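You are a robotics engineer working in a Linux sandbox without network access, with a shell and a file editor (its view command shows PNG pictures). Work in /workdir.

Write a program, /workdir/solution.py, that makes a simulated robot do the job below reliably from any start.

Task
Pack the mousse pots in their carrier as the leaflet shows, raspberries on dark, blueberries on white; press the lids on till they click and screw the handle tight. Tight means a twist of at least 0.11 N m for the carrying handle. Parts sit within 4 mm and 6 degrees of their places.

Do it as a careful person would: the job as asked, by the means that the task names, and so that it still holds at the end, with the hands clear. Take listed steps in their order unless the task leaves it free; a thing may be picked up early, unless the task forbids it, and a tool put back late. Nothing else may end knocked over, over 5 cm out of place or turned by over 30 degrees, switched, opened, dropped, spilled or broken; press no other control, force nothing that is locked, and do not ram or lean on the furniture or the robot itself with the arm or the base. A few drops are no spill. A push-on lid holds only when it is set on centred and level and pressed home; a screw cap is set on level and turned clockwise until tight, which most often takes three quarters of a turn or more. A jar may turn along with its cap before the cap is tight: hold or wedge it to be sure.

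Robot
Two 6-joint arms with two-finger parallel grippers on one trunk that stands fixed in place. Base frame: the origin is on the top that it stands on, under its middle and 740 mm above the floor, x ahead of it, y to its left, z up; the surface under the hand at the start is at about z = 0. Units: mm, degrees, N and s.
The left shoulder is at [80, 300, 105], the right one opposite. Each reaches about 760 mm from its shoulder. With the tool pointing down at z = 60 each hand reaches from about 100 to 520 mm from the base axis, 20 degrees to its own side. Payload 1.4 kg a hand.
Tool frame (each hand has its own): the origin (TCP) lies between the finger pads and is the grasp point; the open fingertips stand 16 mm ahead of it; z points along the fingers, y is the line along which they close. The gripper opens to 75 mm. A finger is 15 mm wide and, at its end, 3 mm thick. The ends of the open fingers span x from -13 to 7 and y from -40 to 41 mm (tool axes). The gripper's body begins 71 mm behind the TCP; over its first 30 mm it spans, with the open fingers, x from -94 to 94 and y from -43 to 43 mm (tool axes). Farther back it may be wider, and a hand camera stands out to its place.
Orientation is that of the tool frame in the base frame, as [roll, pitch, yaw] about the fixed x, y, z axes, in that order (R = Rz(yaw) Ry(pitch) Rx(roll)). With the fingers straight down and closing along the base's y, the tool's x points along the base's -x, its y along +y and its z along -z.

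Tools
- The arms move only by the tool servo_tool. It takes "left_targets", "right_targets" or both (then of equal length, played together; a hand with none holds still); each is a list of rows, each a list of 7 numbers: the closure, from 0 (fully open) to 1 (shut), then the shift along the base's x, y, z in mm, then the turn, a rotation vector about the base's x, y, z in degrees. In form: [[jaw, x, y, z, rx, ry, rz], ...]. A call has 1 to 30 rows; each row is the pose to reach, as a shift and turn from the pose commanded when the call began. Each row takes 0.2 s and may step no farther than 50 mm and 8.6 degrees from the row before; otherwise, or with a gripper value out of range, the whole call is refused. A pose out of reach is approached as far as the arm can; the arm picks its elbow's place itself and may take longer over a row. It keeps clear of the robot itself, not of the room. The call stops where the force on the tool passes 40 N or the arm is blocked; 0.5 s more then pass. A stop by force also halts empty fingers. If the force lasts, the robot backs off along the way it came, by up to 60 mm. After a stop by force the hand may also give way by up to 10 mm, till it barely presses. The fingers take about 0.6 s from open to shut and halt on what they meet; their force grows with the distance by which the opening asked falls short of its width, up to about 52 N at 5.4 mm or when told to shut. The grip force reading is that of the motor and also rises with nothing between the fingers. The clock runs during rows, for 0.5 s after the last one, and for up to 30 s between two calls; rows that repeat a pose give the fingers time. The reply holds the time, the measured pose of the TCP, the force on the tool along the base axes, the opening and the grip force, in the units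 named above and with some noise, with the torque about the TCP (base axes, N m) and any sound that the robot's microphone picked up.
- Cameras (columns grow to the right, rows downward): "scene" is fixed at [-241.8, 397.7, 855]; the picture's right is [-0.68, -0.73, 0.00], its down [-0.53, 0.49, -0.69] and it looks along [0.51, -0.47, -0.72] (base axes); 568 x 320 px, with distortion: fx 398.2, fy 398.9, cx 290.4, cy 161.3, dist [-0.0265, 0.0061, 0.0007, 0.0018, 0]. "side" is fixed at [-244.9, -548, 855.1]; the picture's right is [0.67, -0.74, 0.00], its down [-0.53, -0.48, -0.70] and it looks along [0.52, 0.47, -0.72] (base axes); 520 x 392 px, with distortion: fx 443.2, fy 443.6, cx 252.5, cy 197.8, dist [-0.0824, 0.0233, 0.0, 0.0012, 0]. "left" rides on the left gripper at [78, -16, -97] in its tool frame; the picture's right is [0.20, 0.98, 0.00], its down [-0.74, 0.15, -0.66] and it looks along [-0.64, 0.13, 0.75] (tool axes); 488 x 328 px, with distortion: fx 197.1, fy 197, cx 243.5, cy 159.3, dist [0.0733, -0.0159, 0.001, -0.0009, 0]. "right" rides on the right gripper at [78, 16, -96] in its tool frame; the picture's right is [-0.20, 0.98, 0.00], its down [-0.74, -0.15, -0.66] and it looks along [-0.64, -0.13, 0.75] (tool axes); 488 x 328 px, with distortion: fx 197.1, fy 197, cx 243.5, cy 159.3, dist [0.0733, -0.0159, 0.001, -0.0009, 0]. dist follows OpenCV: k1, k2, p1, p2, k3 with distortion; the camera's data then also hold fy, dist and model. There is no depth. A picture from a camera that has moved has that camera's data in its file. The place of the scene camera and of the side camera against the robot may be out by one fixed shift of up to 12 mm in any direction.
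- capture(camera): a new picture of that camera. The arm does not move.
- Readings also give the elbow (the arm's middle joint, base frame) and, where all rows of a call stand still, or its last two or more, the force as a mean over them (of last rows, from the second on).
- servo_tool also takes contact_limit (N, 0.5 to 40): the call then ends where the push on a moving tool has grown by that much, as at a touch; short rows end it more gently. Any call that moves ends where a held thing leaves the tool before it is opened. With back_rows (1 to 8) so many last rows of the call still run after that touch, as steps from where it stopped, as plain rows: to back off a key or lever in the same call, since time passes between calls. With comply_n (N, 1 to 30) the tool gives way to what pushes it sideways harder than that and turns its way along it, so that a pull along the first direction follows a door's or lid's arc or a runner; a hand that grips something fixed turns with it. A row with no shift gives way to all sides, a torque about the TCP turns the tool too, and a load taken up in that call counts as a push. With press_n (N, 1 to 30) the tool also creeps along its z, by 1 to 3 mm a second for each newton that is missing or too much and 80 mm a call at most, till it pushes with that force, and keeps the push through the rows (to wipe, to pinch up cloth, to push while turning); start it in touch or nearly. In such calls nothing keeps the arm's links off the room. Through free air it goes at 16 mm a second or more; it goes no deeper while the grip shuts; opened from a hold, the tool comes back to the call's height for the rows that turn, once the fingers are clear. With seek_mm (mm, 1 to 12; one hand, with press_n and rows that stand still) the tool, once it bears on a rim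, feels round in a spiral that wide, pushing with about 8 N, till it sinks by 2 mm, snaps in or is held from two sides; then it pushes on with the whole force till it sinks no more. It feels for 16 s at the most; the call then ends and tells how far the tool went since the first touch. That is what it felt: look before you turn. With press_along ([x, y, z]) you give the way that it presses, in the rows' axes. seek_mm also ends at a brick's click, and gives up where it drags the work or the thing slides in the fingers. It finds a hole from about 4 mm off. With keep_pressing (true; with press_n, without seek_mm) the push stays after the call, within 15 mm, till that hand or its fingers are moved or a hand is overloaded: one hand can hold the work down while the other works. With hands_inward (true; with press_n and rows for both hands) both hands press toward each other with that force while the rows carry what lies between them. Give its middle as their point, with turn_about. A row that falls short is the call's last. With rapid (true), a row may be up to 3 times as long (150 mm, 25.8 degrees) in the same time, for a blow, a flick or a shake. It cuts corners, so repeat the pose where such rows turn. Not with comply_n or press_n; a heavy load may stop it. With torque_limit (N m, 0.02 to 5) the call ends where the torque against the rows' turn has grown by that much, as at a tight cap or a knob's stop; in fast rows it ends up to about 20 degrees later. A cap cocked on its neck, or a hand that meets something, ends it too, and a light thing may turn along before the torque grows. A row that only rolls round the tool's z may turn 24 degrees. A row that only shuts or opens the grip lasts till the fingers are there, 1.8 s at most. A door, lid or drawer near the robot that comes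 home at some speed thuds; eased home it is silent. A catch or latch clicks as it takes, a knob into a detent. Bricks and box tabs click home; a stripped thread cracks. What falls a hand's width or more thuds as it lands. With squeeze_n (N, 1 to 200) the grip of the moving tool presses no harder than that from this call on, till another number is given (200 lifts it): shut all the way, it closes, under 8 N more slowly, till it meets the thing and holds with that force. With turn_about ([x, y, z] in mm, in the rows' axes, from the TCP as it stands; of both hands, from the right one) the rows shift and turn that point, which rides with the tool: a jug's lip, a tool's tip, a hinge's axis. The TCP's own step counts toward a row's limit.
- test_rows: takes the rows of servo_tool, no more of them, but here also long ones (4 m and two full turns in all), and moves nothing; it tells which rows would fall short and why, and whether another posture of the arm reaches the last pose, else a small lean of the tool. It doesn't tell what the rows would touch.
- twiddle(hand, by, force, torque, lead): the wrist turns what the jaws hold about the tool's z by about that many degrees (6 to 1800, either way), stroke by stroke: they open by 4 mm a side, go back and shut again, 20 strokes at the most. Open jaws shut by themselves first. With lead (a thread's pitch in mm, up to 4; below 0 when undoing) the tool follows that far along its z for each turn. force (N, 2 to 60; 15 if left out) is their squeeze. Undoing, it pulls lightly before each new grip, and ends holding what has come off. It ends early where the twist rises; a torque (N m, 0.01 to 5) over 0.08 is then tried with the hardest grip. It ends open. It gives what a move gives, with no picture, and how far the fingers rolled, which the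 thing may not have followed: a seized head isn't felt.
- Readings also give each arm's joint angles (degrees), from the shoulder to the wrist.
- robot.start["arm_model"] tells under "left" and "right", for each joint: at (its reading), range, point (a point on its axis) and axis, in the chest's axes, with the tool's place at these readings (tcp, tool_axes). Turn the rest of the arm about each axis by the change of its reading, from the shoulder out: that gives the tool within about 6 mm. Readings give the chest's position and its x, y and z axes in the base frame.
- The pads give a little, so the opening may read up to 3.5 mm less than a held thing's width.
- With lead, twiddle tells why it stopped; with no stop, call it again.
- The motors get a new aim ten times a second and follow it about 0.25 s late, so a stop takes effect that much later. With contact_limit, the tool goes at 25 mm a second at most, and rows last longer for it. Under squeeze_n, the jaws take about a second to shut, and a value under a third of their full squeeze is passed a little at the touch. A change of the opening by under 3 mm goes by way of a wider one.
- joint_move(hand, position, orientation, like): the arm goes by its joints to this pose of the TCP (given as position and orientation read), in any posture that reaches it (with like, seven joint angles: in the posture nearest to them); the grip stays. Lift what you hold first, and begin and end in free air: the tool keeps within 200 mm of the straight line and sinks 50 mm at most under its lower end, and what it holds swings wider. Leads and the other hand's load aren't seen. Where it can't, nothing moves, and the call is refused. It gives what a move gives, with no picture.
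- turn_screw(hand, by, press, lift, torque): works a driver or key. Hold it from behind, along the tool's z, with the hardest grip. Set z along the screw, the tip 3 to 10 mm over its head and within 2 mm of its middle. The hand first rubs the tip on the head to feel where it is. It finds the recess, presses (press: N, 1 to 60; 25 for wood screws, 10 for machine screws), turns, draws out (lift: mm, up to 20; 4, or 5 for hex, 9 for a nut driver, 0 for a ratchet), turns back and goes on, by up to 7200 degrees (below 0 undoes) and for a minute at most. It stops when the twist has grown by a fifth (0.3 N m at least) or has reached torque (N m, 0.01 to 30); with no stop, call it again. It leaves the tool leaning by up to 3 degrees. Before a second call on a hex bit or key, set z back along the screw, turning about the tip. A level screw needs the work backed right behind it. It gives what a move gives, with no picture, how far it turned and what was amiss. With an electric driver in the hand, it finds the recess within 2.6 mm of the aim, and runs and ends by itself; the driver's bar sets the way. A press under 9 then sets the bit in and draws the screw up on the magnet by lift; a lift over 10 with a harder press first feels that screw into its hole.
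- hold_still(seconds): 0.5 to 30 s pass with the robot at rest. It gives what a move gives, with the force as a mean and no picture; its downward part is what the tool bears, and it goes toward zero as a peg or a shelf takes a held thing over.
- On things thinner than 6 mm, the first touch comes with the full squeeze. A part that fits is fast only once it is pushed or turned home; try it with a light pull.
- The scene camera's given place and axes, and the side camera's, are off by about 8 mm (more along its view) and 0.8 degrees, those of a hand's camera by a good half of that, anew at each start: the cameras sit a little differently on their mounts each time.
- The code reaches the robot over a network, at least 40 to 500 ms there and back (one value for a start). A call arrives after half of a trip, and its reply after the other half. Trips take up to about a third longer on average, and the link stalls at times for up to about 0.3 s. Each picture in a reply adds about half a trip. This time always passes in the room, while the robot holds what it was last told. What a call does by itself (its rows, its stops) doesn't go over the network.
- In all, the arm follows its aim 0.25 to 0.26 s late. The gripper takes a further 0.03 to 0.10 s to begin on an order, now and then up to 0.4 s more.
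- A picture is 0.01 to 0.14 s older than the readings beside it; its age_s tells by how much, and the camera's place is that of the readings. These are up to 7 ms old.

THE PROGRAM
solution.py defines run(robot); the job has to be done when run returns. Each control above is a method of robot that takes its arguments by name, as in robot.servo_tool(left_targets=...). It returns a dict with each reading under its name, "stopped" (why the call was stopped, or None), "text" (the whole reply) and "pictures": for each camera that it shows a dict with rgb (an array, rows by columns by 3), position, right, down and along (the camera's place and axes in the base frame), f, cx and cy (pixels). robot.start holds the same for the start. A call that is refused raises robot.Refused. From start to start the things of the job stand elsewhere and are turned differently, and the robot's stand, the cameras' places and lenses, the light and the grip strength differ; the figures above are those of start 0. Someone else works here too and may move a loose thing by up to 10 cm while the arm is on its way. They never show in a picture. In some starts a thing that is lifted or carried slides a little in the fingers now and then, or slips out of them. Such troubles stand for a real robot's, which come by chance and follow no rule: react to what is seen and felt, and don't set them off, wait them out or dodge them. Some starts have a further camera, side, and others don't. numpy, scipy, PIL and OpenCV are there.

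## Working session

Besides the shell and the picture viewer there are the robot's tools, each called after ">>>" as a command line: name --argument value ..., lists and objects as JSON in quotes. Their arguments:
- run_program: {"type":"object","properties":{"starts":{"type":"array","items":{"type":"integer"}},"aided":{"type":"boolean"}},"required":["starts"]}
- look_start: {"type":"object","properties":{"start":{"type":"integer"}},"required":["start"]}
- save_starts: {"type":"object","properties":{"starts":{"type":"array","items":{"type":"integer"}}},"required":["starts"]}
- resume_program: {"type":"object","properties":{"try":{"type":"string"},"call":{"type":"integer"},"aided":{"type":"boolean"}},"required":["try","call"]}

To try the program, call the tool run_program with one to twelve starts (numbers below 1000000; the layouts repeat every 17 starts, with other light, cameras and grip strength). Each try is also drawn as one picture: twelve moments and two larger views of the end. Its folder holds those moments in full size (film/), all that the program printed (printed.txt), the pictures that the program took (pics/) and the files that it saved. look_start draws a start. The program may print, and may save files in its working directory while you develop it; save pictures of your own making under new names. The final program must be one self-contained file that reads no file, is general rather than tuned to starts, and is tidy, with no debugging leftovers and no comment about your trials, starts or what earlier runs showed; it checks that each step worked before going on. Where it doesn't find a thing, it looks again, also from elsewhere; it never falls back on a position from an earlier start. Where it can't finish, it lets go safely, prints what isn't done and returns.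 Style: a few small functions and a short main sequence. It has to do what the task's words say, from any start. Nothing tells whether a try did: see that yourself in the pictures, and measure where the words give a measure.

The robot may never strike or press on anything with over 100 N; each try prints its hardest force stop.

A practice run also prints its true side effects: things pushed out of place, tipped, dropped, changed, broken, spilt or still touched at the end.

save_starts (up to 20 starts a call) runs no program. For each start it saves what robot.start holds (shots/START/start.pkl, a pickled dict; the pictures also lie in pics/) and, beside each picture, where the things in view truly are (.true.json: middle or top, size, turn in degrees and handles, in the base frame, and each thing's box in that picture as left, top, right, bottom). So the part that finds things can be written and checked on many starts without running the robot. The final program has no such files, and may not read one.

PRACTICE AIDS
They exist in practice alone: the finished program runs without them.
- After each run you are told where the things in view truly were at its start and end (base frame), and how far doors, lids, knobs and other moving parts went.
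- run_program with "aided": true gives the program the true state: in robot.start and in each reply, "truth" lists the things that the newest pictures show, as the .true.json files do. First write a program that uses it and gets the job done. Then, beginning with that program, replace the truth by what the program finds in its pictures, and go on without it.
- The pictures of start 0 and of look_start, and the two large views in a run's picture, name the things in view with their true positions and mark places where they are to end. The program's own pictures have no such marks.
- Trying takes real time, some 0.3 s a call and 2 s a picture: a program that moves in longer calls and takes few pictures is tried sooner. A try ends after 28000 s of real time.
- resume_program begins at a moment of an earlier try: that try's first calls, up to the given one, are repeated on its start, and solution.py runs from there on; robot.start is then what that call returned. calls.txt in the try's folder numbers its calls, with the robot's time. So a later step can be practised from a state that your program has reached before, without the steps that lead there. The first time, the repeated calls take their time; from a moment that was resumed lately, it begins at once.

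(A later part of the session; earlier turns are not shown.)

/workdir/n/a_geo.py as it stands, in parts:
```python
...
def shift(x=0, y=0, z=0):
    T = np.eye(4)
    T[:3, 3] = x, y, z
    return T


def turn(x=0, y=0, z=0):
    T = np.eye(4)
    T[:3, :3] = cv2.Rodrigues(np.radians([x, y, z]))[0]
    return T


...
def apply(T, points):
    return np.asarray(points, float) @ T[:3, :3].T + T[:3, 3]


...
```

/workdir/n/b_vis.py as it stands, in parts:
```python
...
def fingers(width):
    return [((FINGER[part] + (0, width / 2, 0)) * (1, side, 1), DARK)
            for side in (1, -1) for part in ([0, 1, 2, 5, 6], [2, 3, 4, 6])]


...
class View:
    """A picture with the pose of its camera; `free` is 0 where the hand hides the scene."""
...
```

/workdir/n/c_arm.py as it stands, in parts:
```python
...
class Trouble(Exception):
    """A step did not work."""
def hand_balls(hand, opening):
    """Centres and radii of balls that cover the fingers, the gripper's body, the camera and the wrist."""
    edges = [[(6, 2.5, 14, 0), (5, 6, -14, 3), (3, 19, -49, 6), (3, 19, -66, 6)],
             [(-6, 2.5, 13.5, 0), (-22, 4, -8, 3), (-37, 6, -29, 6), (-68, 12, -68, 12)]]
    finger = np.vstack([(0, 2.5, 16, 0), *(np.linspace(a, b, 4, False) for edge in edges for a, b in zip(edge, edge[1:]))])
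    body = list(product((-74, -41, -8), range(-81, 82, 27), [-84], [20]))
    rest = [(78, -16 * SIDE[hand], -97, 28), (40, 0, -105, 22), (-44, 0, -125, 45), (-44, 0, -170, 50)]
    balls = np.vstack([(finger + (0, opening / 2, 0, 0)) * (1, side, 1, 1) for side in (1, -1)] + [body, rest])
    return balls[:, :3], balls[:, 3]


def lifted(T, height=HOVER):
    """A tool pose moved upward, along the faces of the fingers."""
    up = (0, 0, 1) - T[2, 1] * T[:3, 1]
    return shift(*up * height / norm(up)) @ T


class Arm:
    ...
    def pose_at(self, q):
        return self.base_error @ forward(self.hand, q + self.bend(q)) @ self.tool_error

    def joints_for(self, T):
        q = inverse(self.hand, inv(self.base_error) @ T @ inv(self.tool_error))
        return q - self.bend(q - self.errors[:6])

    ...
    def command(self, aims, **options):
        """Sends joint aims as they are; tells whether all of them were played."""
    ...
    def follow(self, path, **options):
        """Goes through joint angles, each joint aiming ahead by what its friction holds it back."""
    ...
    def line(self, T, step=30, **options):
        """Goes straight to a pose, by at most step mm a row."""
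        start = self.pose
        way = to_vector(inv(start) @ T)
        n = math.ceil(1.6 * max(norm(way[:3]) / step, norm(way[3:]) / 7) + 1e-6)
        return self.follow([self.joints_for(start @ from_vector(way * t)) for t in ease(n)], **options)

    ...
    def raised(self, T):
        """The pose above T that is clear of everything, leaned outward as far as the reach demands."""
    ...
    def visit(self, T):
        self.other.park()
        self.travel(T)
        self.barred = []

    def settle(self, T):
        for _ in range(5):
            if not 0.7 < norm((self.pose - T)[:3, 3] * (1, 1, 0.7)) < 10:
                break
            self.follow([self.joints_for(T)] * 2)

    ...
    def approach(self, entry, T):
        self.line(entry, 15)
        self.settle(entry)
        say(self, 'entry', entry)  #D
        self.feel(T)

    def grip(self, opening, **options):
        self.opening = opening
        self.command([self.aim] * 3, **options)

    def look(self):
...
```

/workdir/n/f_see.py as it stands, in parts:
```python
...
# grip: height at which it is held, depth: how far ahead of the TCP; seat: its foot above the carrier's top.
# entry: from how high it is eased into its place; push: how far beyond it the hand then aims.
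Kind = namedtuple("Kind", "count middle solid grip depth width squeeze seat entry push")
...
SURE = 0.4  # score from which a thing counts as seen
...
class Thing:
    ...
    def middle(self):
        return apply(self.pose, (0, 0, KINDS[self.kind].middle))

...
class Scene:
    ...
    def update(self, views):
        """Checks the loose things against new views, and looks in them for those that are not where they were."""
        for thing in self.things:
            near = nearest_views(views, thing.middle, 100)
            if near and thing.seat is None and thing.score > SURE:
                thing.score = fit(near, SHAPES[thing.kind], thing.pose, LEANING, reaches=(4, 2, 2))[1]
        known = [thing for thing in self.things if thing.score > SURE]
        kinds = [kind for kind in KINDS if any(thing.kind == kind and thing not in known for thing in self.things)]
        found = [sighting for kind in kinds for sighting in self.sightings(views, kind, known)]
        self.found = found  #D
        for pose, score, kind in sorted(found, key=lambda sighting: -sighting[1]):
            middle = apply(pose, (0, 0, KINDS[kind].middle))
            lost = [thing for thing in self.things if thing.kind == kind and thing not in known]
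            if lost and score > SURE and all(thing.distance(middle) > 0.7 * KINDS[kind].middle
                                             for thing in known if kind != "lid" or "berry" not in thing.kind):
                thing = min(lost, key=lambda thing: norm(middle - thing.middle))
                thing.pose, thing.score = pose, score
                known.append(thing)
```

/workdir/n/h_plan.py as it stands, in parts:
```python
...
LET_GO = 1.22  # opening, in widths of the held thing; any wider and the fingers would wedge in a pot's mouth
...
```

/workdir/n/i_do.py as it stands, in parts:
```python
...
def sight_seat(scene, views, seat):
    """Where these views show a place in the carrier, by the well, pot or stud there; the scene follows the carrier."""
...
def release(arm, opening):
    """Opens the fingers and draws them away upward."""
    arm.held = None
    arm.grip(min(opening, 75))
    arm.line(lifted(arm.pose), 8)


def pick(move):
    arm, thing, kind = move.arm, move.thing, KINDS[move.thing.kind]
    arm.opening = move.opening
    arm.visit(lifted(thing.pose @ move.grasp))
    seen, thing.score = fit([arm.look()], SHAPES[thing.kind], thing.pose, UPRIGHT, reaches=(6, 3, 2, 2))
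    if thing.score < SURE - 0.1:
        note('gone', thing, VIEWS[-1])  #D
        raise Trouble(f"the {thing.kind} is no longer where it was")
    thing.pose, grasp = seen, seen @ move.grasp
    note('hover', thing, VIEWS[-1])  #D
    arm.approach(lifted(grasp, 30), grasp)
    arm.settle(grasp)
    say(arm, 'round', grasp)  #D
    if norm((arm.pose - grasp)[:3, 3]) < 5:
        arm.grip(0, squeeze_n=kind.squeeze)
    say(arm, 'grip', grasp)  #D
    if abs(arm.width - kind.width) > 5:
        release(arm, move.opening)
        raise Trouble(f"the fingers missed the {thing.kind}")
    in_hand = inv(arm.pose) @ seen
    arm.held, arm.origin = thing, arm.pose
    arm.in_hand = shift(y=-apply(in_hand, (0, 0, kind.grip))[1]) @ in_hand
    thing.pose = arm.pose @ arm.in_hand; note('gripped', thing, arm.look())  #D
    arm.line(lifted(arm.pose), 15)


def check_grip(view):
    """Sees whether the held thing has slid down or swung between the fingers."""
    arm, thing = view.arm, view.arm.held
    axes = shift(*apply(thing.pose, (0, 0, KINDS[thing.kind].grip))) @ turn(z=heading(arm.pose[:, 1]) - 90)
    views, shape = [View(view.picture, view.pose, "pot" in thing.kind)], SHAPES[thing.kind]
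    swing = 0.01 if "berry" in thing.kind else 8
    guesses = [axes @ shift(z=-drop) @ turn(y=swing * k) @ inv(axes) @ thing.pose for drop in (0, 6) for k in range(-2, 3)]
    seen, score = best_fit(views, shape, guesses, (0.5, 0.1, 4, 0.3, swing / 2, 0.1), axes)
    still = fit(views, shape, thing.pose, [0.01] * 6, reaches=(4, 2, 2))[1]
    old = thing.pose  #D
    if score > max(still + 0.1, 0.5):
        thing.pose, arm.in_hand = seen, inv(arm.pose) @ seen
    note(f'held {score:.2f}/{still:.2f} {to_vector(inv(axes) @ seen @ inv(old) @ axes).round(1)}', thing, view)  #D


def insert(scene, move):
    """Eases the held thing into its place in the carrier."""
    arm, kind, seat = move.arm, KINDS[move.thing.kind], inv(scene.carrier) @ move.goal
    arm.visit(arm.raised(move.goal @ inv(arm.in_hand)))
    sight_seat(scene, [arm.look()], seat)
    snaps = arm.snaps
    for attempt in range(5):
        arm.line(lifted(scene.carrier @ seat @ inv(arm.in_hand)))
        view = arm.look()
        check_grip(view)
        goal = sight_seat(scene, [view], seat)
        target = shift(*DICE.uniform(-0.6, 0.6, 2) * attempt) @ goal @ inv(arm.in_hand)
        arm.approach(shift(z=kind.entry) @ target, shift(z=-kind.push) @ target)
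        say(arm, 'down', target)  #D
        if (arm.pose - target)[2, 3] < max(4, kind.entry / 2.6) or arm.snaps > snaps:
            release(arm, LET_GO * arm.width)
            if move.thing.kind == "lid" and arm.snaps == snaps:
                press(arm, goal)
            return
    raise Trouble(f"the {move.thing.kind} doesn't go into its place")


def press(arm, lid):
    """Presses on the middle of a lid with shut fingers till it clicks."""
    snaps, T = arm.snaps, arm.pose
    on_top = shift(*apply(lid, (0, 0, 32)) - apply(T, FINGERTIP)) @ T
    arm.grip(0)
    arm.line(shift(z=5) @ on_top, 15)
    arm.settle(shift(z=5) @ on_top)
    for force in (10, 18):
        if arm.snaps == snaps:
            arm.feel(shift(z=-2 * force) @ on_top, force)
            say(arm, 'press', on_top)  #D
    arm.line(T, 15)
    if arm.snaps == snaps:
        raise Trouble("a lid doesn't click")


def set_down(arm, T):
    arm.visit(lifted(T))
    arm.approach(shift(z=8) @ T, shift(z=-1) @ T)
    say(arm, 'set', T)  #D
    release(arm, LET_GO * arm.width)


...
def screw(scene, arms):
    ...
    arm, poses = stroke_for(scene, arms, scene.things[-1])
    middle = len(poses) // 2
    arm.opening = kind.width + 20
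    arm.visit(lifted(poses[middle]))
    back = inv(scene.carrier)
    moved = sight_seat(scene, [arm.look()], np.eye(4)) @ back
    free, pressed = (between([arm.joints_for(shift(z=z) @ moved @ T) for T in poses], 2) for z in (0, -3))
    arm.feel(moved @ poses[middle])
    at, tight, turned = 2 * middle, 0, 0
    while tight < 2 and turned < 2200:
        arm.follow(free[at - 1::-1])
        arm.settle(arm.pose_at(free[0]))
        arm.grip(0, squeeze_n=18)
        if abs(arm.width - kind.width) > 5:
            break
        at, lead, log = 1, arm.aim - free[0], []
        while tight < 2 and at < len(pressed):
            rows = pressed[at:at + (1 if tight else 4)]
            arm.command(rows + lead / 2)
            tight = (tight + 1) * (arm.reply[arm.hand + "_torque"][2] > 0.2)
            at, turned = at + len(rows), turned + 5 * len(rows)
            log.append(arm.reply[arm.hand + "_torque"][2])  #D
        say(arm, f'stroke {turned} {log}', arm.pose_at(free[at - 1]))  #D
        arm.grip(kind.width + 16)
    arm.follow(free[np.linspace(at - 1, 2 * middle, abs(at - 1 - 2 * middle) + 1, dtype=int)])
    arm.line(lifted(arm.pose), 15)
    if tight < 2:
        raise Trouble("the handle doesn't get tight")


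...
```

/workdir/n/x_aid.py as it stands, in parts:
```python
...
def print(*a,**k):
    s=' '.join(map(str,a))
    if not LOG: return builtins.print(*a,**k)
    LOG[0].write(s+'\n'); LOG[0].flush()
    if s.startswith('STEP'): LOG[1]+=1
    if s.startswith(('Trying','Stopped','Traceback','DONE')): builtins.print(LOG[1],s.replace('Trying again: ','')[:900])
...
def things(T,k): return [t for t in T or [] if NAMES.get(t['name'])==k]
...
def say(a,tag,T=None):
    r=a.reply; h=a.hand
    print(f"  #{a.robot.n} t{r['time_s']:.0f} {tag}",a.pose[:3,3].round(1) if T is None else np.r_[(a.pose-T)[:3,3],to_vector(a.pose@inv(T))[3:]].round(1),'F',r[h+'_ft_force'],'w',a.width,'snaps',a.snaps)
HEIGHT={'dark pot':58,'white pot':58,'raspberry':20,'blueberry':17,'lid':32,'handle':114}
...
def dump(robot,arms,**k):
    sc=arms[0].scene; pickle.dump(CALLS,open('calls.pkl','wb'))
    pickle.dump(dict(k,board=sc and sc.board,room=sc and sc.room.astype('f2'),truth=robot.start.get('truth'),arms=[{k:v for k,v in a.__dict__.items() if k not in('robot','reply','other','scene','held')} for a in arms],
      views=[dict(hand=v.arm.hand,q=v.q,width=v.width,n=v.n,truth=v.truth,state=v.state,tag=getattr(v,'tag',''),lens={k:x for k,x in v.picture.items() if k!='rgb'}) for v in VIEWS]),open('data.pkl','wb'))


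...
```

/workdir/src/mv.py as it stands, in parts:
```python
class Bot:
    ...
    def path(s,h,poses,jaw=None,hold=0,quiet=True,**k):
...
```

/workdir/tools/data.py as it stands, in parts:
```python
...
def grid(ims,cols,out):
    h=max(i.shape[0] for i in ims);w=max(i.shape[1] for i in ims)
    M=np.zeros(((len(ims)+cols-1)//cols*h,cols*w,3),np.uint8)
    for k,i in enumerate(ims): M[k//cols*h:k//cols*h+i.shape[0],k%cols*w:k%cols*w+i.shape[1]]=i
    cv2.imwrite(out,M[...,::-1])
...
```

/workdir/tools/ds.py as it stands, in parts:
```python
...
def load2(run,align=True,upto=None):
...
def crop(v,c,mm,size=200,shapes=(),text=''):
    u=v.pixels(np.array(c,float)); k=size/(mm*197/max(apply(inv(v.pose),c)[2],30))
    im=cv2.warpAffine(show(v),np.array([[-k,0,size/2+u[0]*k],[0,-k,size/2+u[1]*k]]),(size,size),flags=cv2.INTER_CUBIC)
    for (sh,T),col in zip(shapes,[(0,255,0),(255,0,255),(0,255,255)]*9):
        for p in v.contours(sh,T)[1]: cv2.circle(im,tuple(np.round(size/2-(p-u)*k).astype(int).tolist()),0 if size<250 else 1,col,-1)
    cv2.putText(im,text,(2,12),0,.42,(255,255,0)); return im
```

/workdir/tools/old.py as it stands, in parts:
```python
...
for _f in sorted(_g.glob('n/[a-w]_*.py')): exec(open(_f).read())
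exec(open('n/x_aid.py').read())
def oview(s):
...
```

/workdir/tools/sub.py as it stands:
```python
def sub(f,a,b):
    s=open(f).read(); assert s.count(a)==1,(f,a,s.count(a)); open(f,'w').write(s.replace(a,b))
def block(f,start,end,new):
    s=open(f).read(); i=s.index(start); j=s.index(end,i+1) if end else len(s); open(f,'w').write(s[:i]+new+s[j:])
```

```bash
cd /workdir && export OMP_NUM_THREADS=1 OPENBLAS_NUM_THREADS=1 && python3 - <<'E'
import sys; sys.path[:0]=['tools']
from sub import *
f='n/c_arm.py'
sub(f,"body = list(product((-74, -41, -8), range(-81, 82, 27), [-84], [20]))","body = [*product((-84, 0), range(-88, 89, 22), [-74], [14]), *product([-44], (-66, 0, 66), [-100], [40])]")
block(f,'    def settle(','    def grip(','''    def error(self, T):
        """How far the TCP, or the foot of the held thing, is from where it would be at T."""
        return ((self.pose - T) @ (self.in_hand if self.held else np.eye(4)))[:3, 3]

    def settle(self, T):
        for _ in range(5):
            if not 0.7 < norm(self.error(T) * (1, 1, 0.7)) < 10:
                break
            self.follow([self.joints_for(T)] * 2)

    def align(self, T):
        self.line(T, 15)
        self.settle(T)
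        say(self, 'entry', T)  #D

    def feel(self, T, limit=8):
        """Creeps to a pose, or till something holds the hand up; gives how far above it the hand stays."""
        for _ in range(2):
            if self.line(T, 6, contact_limit=limit):
                break
        short = self.error(T)[2]
        if short > 4:
            self.command([self.q])
        return short

''')
f='n/f_see.py'
block(f,'# entry: from how','SP = {}','''# lip: how far above its seat it lands if it misses; push: how far beyond its seat the hand aims;
# doubt: by how much a fit must be better to believe that it has moved in the fingers.
Kind = namedtuple("Kind", "count middle solid grip depth width squeeze seat lip push doubt")
POT = Kind(2, 28, [(-27, 26.5, 0, 50), (19, 25, 50, 58)], 44, 0, 52, 30, -16, 14.5, 2, 0.1)
KINDS = {
    "dark pot": POT,
    "white pot": POT,
    "raspberry": Kind(2, 9.5, [(-11, 11, 0, 20)], 9.5, 10.5, 20.5, 6, 34, 8, -1, 0.1),
    "blueberry": Kind(2, 8.5, [(-11, 10.5, 0, 17)], 8.5, 10.5, 20, 6, 34, 8, -1, 0.1),
    "lid": Kind(4, 16, [(-27, 27, 0, 32)], 8, 11, 52.5, 35, 34, 9.5, 18, 0.15),
    "handle": Kind(1, 8, [(-13, 13, 0, 15), (-5, 5, 15, 88), (-18, 18, 88, 114)], 102, 3, 34.5, 45, 4, 8, 2, -0.05),
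}
''')
sub(f,"if lost and score > SURE and all(","if lost and score > SURE and middle[0] < 650 and all(")
f='n/i_do.py'
sub(f,'''    arm.approach(lifted(grasp, 30), grasp)
    arm.settle(grasp)
    say(arm, 'round', grasp)  #D
    if norm((arm.pose - grasp)[:3, 3]) < 5:
''','''    arm.align(lifted(grasp, 30))
    if arm.feel(grasp) < 7:
        arm.settle(grasp)
    say(arm, 'round', grasp)  #D
    if norm(arm.error(grasp)) < (3 if "berry" in thing.kind else 5):
''')
sub(f,"    if score > max(still + 0.1, 0.5):","    if score > max(still + KINDS[thing.kind].doubt, 0.5):")
block(f,'def insert(','def press(','''def insert(scene, move):
    """Eases the held thing into its place in the carrier; where it lands on the lip, it is tried a little aside."""
    arm, kind, seat = move.arm, KINDS[move.thing.kind], inv(scene.carrier) @ move.goal
    arm.visit(arm.raised(move.goal @ inv(arm.in_hand)))
    sight_seat(scene, [arm.look()], seat)
    snaps = arm.snaps
    for attempt in range(8):
        arm.line(lifted(scene.carrier @ seat @ inv(arm.in_hand)))
        view = arm.look()
        check_grip(view)
        goal = sight_seat(scene, [view], seat)
        target = shift(*apply(turn(z=137 * attempt), (attempt**0.5, 0, 0))) @ goal @ inv(arm.in_hand)
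        arm.align(shift(z=kind.lip + 5) @ target)
        if arm.feel(shift(z=kind.lip - 6.5) @ target) < 4:
            say(arm, 'lip', target)  #D
            arm.feel(shift(z=-kind.push) @ target)
            if kind.push < 0:
                arm.settle(shift(z=-kind.push) @ target)
            say(arm, 'down', target)  #D
            release(arm, LET_GO * arm.width)
            if move.thing.kind == "lid" and arm.snaps == snaps:
                press(arm, goal)
            return
        say(arm, 'MISS', target)  #D
    raise Trouble(f"the {move.thing.kind} doesn't go into its place")


''')
sub(f,'''    arm.line(shift(z=5) @ on_top, 15)
    arm.settle(shift(z=5) @ on_top)
''','''    arm.align(shift(z=5) @ on_top)
''')
sub(f,"    arm.approach(shift(z=8) @ T, shift(z=-1) @ T)\n","    arm.align(shift(z=8) @ T)\n    arm.feel(T)\n")
block(f,"    at, tight, turned","    arm.follow(free[np.lin",'''    at, tight, turned = 2 * middle, 0, 0
    while tight < 4 and turned < 2200:
        arm.follow(free[at - 1::-1])
        arm.settle(arm.pose_at(free[0]))
        arm.grip(0, squeeze_n=24)
        if abs(arm.width - kind.width) > 5:
            break
        at, lead, log = 1, arm.aim - free[0], []
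        while tight < 4 and at < len(pressed):
            rows = pressed[at:at + (1 if tight else 3)]
            arm.command(rows + lead / 2)
            twist = arm.reply[arm.hand + "_torque"][2]
            tight = tight + 1 + (twist > 0.3) if twist > 0.18 else 0
            at, turned = at + len(rows), turned + 5 * len(rows)
            log.append(arm.reply[arm.hand + "_torque"][2])  #D
        say(arm, f'stroke {turned} {log}', arm.pose_at(free[at - 1]))  #D
        arm.grip(kind.width + 16)
''')
sub(f,"    if tight < 2:","    if tight < 4:")
sub('n/x_aid.py',"np.r_[(a.pose-T)[:3,3],","np.r_[a.error(T),")
E
./mk; rm -f v/*.png; cat > tools/m4.py <<'E'
from ds import *
def berry_sets(runs):
    out=[]
    for run in runs:
        V=load2(run,False)[0]; cur=[]
        for i,v in enumerate(V+[None]):
            if v is not None and v.tag and v.tag[0]=='seen' and 'berry' in v.tag[1] and len(cur)<5: cur.append(v); continue
            if len(cur)==5:
                k=cur[0].tag[1]; c=apply(cur[-1].tag[2],(0,0,KINDS[k].middle)); L=things(cur[-1].truth,k)
                if L:
                    t=min(L,key=lambda t:norm(c-t['centre']))
                    if norm(c-t['centre'])<8:
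                        for w in cur: w.arm=None
                        out.append(dict(run=run,i=i,kind=k,c=c,t=t,views=[(w.picture,w.pose,w.free) for w in cur]))
            cur=[]
    return out
def views_of(s):
    V=[]
    for p,T,f in s['views']: v=View(p,T); v.free=f; V.append(v)
    return V
if __name__=='__main__':
    S=berry_sets([f'018_start{n}' for n in (12,4,6,8,9,11,14,3)]+['017_start11','017_start2','017_start9']); pickle.dump(S,open('v/berries.pkl','wb'))
    print([(s['run'][2:3]+'_'+s['run'][9:],s['kind'][0],s['t']['tilt'],int(s['c'][2])) for s in S])
    sel=[s for s in S if s['kind'][0]=='b' and s['t']['tilt']>5][:4]+[s for s in S if s['kind'][0]=='b' and s['t']['tilt']<5][:2]+[s for s in S if s['kind'][0]=='r' and s['t']['tilt']>5][:4]
    grid([crop(v,s['c'],32,150,[],f"{s['run'][-2:]} T{s['t']['tilt']}") for s in sel for v in views_of(s)],10,'v/a.png')
E
python3 tools/m4.py
```

```text
[('8_12', 'r', 0, 11), ('8_12', 'r', 0, 83), ('8_12', 'r', 0, 82), ('8_12', 'r', 0, 83), ('8_12', 'r', 0, 11), ('8_12', 'b', 0, 24), ('8_12', 'b', 0, 82), ('8_4', 'r', 0, 25), ('8_4', 'r', 0, 25), ('8_4', 'r', 0, 83), ('8_4', 'r', 0, 83), ('8_4', 'r', 0, 83), ('8_4', 'r', 0, 83), ('8_4', 'r', 0, 83), ('8_4', 'r', 0, 83), ('8_4', 'r', 0, 83), ('8_4', 'r', 0, 83), ('8_4', 'r', 0, 83), ('8_6', 'r', 0, 25), ('8_6', 'r', 0, 82), ('8_8', 'r', 0, 25), ('8_8', 'r', 0, 25), ('8_8', 'b', 0, 24), ('8_8', 'b', 112, 9), ('8_8', 'b', 111, 9), ('8_9', 'r', 0, 10), ('8_9', 'r', 0, 83), ('8_9', 'r', 90, 25), ('8_9', 'r', 90, 25), ('8_9', 'r', 90, 25), ('8_9', 'r', 90, 25), ('8_9', 'r', 90, 25), ('8_9', 'r', 90, 25), ('8_11', 'r', 0, 25), ('8_11', 'r', 90, 10), ('8_11', 'b', 0, 24), ('8_11', 'b', 0, 82), ('8_11', 'b', 0, 8), ('8_11', 'b', 0, 82), ('8_11', 'b', 0, 81), ('8_11', 'b',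 0, 81), ('8_14', 'r', 0, 25), ('8_14', 'r', 0, 82), ('8_3', 'r', 0, 24), ('8_3', 'r', 0, 25), ('8_3', 'b', 0, 24), ('8_3', 'b', 0, 24), ('7_11', 'r', 90, 10), ('7_11', 'r', 90, 82), ('7_11', 'r', 90, 82), ('7_11', 'r', 90, 82), ('7_11', 'r', 90, 83), ('7_11', 'r', 90, 83), ('7_11', 'r', 90, 83), ('7_2', 'r', 0, 25), ('7_2', 'r', 0, 25), ('7_2', 'r', 0, 82), ('7_2', 'r', 0, 82), ('7_9', 'r', 0, 9), ('7_9', 'r', 0, 9), ('7_9', 'r', 0, 9), ('7_9', 'r', 0, 9), ('7_9', 'r', 0, 83), ('7_9', 'r', 0, 25), ('7_9', 'r', 0, 25), ('7_9', 'r', 0, 25), ('7_9', 'r', 0, 25)]
```

View /workdir/v/a.png

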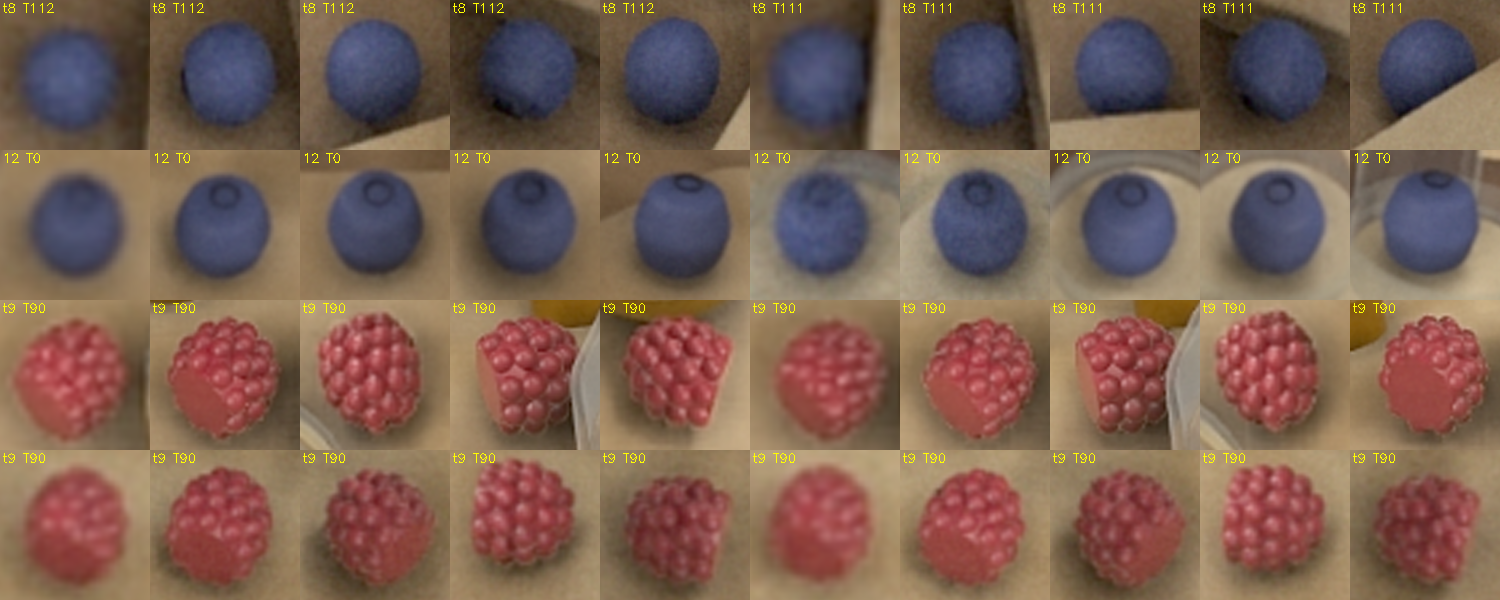

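```bash
cd /workdir && wc -l n/*.py && cat mk
```

```text
  105 n/a_geo.py
  193 n/b_vis.py
  239 n/c_arm.py
  251 n/f_see.py
   79 n/g_cal.py
  106 n/h_plan.py
  298 n/i_do.py
   64 n/x_aid.py
 1335 total
#!/bin/sh
cat n/[a-w]_*.py n/x_aid.py ${1:+n/exp/$1.py} | grep -v "print('cal'" | sed "s/print('calib', x.round(1), /print('calib', [len(s) for s in sights.values()], /" > solution.py
python3 -c "exec(open('solution.py').read())"
```

```bash
cd /workdir && cat n/a_geo.py n/b_vis.py
```

```text
"""Packs the mousse pots, berries and lids into their carrier and screws its handle on.

Poses are 4x4 matrices in mm, angles are in degrees.  A thing's frame lies in the middle
of its foot with z along its axis; the carrier's lies in the middle of its top.
"""
import heapq
import math
from collections import namedtuple
from itertools import product

import cv2
import numpy as np
from numpy.linalg import inv, norm
from scipy.linalg import block_diag
from scipy.optimize import least_squares
from scipy.spatial.transform import Rotation

# ---------------------------------------------------------------- geometry

SIDE = {"left": 1, "right": -1}
LIMITS = np.array([[-148, 148], [-88, 118], [26, 175], [-88, 88], [-88, 88], [-118, 118]])
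LINKS = np.array([264, 252.2, 74])
ELBOW_CRANK = 13.77
WRIST_TO_TCP = (44, 0, 166.4)
DOWN = np.diag([-1.0, 1, -1, 1])


def shift(x=0, y=0, z=0):
    T = np.eye(4)
    T[:3, 3] = x, y, z
    return T


def turn(x=0, y=0, z=0):
    T = np.eye(4)
    T[:3, :3] = cv2.Rodrigues(np.radians([x, y, z]))[0]
    return T


def from_vector(v):
    return shift(*v[:3]) @ turn(*v[3:])


def to_vector(T):
    return np.r_[T[:3, 3], Rotation.from_matrix(T[:3, :3]).as_rotvec(degrees=True)]


def apply(T, points):
    return np.asarray(points, float) @ T[:3, :3].T + T[:3, 3]


def tilt(T):
    return math.degrees(math.acos(np.clip(T[2, 2], -1, 1)))


def heading(v):
    return math.degrees(math.atan2(v[1], v[0]))


def tool(point, yaw, lean=0):
    """Tool at the point with its fingers down, swung by lean toward the heading yaw."""
    return shift(*point) @ turn(z=yaw) @ turn(y=-lean) @ DOWN


def shoulder(hand):
    return np.array([60, 300 * SIDE[hand], 105.0])


def link_angles(q):
    return np.radians([q[1], q[1] + q[2] - ELBOW_CRANK, q[1] + q[2] + q[3]])


def forward(hand, q):
    a = link_angles(q)
    wrist = shift(*shoulder(hand)) @ turn(z=q[0]) @ shift(20 + LINKS @ np.sin(a), 0, LINKS @ np.cos(a))
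    return wrist @ turn(y=sum(q[1:4])) @ turn(x=-q[4]) @ turn(z=q[5]) @ shift(*WRIST_TO_TCP)


def inverse(hand, T):
    """Joint angles for a tool pose; the elbow is past its limit where the arm is too short."""
    w = T[:3, 3] - T[:3, :3] @ WRIST_TO_TCP - shoulder(hand)
    A = turn(z=-heading(w)) @ T
    pitch = math.atan2(A[0, 2], A[2, 2]) % (2 * math.pi)
    upper, fore, last = LINKS
    r, h = math.hypot(w[0], w[1]) - 20 - last * math.sin(pitch), w[2] - last * math.cos(pitch)
    c = min(max((r * r + h * h - upper**2 - fore**2) / (2 * upper * fore), -1), 1)
    q2 = math.atan2(r, h) - math.atan2(fore * math.sqrt(1 - c * c), upper + fore * c)
    q3 = math.acos(c) + math.radians(ELBOW_CRANK)
    q5, q6 = math.asin(min(max(A[1, 2], -1), 1)), math.atan2(A[1, 0], A[1, 1])
    return np.degrees([math.atan2(w[1], w[0]), q2, q3, pitch - q2 - q3, q5, q6])


def margin(q):
    """Degrees left to the nearest joint limit."""
    return min((q - LIMITS[:, 0]).min(), (LIMITS[:, 1] - q).min())


def between(stops, n):
    return np.vstack([np.linspace(a, b, n + 1)[1:] for a, b in zip(stops, stops[1:])])


def ease(n):
    return (1 - np.cos(np.pi * np.arange(1, n + 1) / n)) / 2


# ---------------------------------------------------------------- shapes
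# A shape is a list of convex parts: their points, and how R, G and B change from outside to inside.

DARK = (-0.33, -0.33, -0.33)
MAPLE = (0, 0.7, 0)
GOLD = (0.35, -0.1, -0.35)
RIM = (-0.25, 0.4, -1.2)
GLASS = (-0.9, 0, 1.35)
DOME = (-0.25, -0.1, 0.95)
BROWN = (-0.05, -0.65, 0)
CREAM = (0.65, 0.65, 0)
RED = (0.35, -0.65, 0.33)
BLUE = (-0.28, -0.15, 0.22)

BOARD_TOP, CARRIER_TOP = 15, 39
RING = 48
WELLS = [(49, 49), (-49, -49), (49, -49), (-49, 49)]


def lathe(*rings, centre=(0, 0)):
    a = np.linspace(0, 2 * np.pi, RING, endpoint=False)
    return np.vstack([np.c_[r * np.cos(a), r * np.sin(a), 0 * a] + (*centre, z) for r, z in rings])


def pot(mousse, mouth):
    return [(lathe((24.6, 0), (26.5, 50), (23.5, 58)), GLASS), (lathe((21.9, 5), (22.5, 44), (21, 50)), mousse), mouth]


SHAPES = {
    "board": [(np.array(list(product((-160.0, 160), (-370, 370), [0]))), MAPLE)],
    "carrier": [(np.array(list(product((-88.0, 88), (-88, 88), (-24, 0)))), DARK)]
    + [(lathe((25.8, 0), centre=well), DARK) for well in WELLS],
    "stud": [(lathe((3.7, 0), (3.7, 11.5)), (0.45, 0.2, -0.45))],
    "dark pot": pot(BROWN, (lathe((19.3, 55.3)), (0.45, -0.85, -0.15))),
    "white pot": pot(CREAM, (lathe((21, 50)), (1.2, 0.4, -0.4))),
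    "raspberry": [(lathe((7.6, 0), (9.6, 3), (10.3, 7), (10, 12), (7.2, 17), (2, 20)), RED)],
    "blueberry": [(lathe((4, 0), (8.3, 3), (10.1, 8), (9, 13), (3, 16.7)), BLUE)],
    "lid": [(lathe((27.6, 0), (25.6, 8)), RIM), (lathe((25.9, 8), (26.5, 20), (22.2, 27), (18.4, 32)), DOME)],
    "handle": [(lathe((12.6, 0), (12.6, 14.4)), GOLD), (lathe((5, 14), (5, 88)), GOLD),
               (lathe((13.6, 88.4), (17.6, 93), (17.6, 108.6), (10, 114)), BROWN)],
}
FINGER = np.array([(5.4, 0.1, 13.9), (6.4, 2.5, 14.7), (6.5, 7.6, -13.5), (6.5, 22.4, -49), (6.6, 21.5, -63.6),
                   (-6.3, 0, 13.4), (-39.5, 1.1, -26.9)])


def fingers(width):
    return [((FINGER[part] + (0, width / 2, 0)) * (1, side, 1), DARK)
            for side in (1, -1) for part in ([0, 1, 2, 5, 6], [2, 3, 4, 6])]


# ---------------------------------------------------------------- pictures

def camera_pose(picture):
    T = shift(*picture["position"])
    T[:3, :3] = Rotation.from_matrix(np.c_[picture["right"], picture["down"], picture["along"]]).as_matrix()
    return T


class View:
    """A picture with the pose of its camera; `free` is 0 where the hand hides the scene."""

    def __init__(self, picture, pose, any_contrast=False):
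        self.picture, self.pose, self.any_contrast = picture, pose, any_contrast
        self.rgb = cv2.GaussianBlur(np.asarray(picture["rgb"], np.float32) / 255, (0, 0), 0.7)
        self.free = np.ones(self.rgb.shape[:2], np.uint8)

    def flat(self, points):
        seen = (points - self.pose[:3, 3]) @ self.pose[:3, :3]
        return seen[..., :2] / np.maximum(seen[..., 2:], 5)

    def pixels(self, points):
        lens, flat = self.picture, self.flat(points)
        k1, k2, p1, p2, _ = lens["dist"]
        x, y = flat[..., 0], flat[..., 1]
        r = np.minimum(x * x + y * y, 3)
        k = 1 + k1 * r + k2 * r * r
        u = x * k + 2 * p1 * x * y + p2 * (r + 2 * x * x)
        v = y * k + 2 * p2 * x * y + p1 * (r + 2 * y * y)
        return np.stack([u * lens["f"] + lens["cx"], v * lens["fy"] + lens["cy"]], -1)

    def quality(self, points):
        """From 1 for points seen from straight above to 0 for hidden ones."""
        back = self.pose[:3, 3] - np.array(points, ndmin=3)
        free = sample(self.free, self.pixels(np.array(points, ndmin=3)), cv2.INTER_NEAREST, cv2.BORDER_CONSTANT)
        return free * (back[..., 2] / norm(back, axis=-1)) ** 2

    def hues(self, points):
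        """Redness, yellowness and brightness at points, as logarithms."""
        r, g, b = np.moveaxis(np.log(sample(cv2.GaussianBlur(self.rgb, (0, 0), 1.2), self.pixels(points)) + 0.02), -1, 0)
        return np.stack([r - g, g - b, g], -1)

    def outline(self, points, step=2.5):
        """Evenly spaced points on the outline of a convex part, with their pixels and outward normals."""
        flat = self.flat(points) * self.picture["f"]
        ring = cv2.convexHull(flat.astype(np.float32), returnPoints=False)[:, 0]
        ring = np.r_[ring, ring[0]]
        run = np.r_[0, np.cumsum(np.minimum(norm(np.diff(flat[ring], axis=0), axis=1), 600))]
        at = np.arange(step / 2, run[-1], step)
        k = np.searchsorted(run, at) - 1
        side = points[ring[k + 1]] - points[ring[k]]
        spots = points[ring[k]] + side * ((at - run[k]) / (run[k + 1] - run[k]))[:, None]
        pixels = self.pixels(spots)
        normals = (self.pixels(spots + 0.001 * side) - pixels)[:, ::-1] * (1, -1)
        return spots, pixels, normals / (norm(normals, axis=1, keepdims=True) + 1e-12)

    def hide(self, shape, T):
        for points, _ in shape:
            ring = [self.outline(apply(T, points))[1].round().astype(np.int32)]
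            cv2.fillPoly(self.free, ring, 0)
            cv2.polylines(self.free, ring, True, 0, 8)

    def faces(self, points):
        """A single ring shows only from above."""
        if len(points) != RING:
            return True
        up, back = np.cross(points[1] - points[0], points[2] - points[1]), self.pose[:3, 3] - points.mean(0)
        return up @ back > 0.3 * norm(up) * norm(back)

    def contours(self, shape, T):
        """The visible outline points of a shape: places, pixels, normals and colour changes."""
        shape = [part for part in shape if part is shape[0] or self.faces(apply(T, part[0]))]
        parts = [self.outline(apply(T, points)) for points, _ in shape]
        colours = np.repeat([colour for _, colour in shape], [len(part[0]) for part in parts], axis=0)
        spots, pixels, normals = map(np.concatenate, zip(*parts))
        seen = sample(self.free, pixels[None], cv2.INTER_NEAREST, cv2.BORDER_CONSTANT)[0] > 0
        return spots[seen], pixels[seen], normals[seen], colours[seen]

    def edges(self, shape, T, reach):
        """For each outline point: the nearest edge's offset and strength, the contrast here, and how T moves it."""
        spots, pixels, normals, colours = self.contours(shape, T)
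        if not len(spots):
            return np.zeros((0, 9))
        across = np.arange(-reach - 1.5, reach + 1.6, 0.5)
        lines = pixels[:, None] + across[:, None] * normals[:, None]
        tone = sum(sample(self.rgb, lines + a * normals[:, None, ::-1] * (-1, 1)) for a in (-1, 0, 1)) / 3
        step = ((tone[:, :-4] - tone[:, 4:]) / (tone.mean(1, keepdims=True) + 0.02) * colours[:, None]).sum(-1)
        step = abs(step) if self.any_contrast else step
        before, here, after, across = step[:, :-2], step[:, 1:-1], step[:, 2:], across[3:-3]
        peaks = np.where((here >= before) & (here >= after), np.maximum(here, 0), 0)
        best = np.arange(len(spots)), (peaks * np.exp(-0.5 * (across / reach) ** 2)).argmax(1)
        fine = np.clip((before - after)[best] / ((before - 2 * here + after)[best] - 1e-9), -1, 1) / 4
        slope = ((self.pixels(spots[:, None] + 0.01 * T[:3, :3].T) - pixels[:, None]) * normals[:, None]).sum(-1) * 100
        swing = np.radians(np.cross(apply(inv(T), spots), slope))
        return np.c_[across[best[1]] + fine, peaks[best], here[:, 2 * reach], slope, swing]


def sample(image, pixels, how=cv2.INTER_LINEAR, border=cv2.BORDER_REPLICATE):
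    return cv2.remap(image, np.clip(pixels, -99, 9999).astype(np.float32), None, how, borderMode=border)


def fit(views, shape, guess, spread, axes=None, reaches=(10, 6, 3, 2, 2)):
    """Moves a shape onto edges, by about `spread` along and round the axes, each view being off by a mm or so.

    Gives its pose and a score up to 1.
    """
    axes = shift(*apply(guess, shape[0][0].mean(0))) if axes is None else axes
    shape = [(apply(inv(axes) @ guess, points), colour) for points, colour in shape]
    prior = np.diag(1 / np.square(np.r_[spread, np.ones(3 * len(views))]))
    T, slack = axes, np.zeros((len(views), 3))
    for reach in reaches:
        edges = [view.edges(shape, T @ shift(*d), reach) for view, d in zip(views, slack)]
        if sum(map(len, edges)) < 8:
            return guess, 0
        off, strength, contrast = np.vstack(edges).T[:3]
        J = np.c_[np.vstack(edges)[:, 3:], block_diag(*(e[:, 3:6] for e in edges))]
        worth = np.concatenate([np.full(len(e), 50 / (len(e) + 50)) for e in edges])
        move, moved = np.zeros(len(prior)), np.r_[to_vector(inv(axes) @ T), slack.ravel()]
        for scale in np.geomspace(reach, max(0.7, reach / 5), 5):
            weight = worth * (np.minimum(strength / 0.12, 1) / (1 + ((off - J @ move) / scale) ** 2)) ** 2
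            move = np.linalg.solve(J.T @ (J * weight[:, None]) + prior, J.T @ (weight * off) - prior @ moved)
        T, slack = T @ from_vector(move[:6]), slack + move[6:].reshape(-1, 3)
    return T @ shift(*slack.mean(0)) @ inv(axes) @ guess, np.tanh(contrast / 0.12).mean()


def best_fit(views, shape, guesses, spread, axes=None):
    """The best of a wide and a narrow search from each guess."""
    return max((fit(views, shape, guess, spread, axes, reaches)
                for guess in guesses for reaches in ((12, 7, 4, 2, 2), (4, 2, 2))), key=lambda result: result[1])


def slide(view, shape, guess, reach):
    """Coarse search: swings a shape about the camera, by up to reach pixels, to where it meets the most edges."""
    spots, _, normals, colours = view.contours(shape, guess)
    if not len(spots):
        return guess
    slopes = np.gradient(cv2.GaussianBlur(np.log(view.rgb + 0.02), (0, 0), 1.5), axis=(1, 0))
    angles = np.degrees(np.arange(-reach, reach + 1, 2) / view.picture["f"])
    swings = [view.pose @ turn(a, b) @ inv(view.pose) for a in angles for b in angles]
    pixels = np.stack([view.pixels(apply(T, spots)) for T in swings])
    step = -sum((sample(slope, pixels) * colours).sum(-1) * normals[:, k] for k, slope in enumerate(slopes))
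    return swings[np.clip(step, -0.01, 0.06).sum(1).argmax()] @ guess
```

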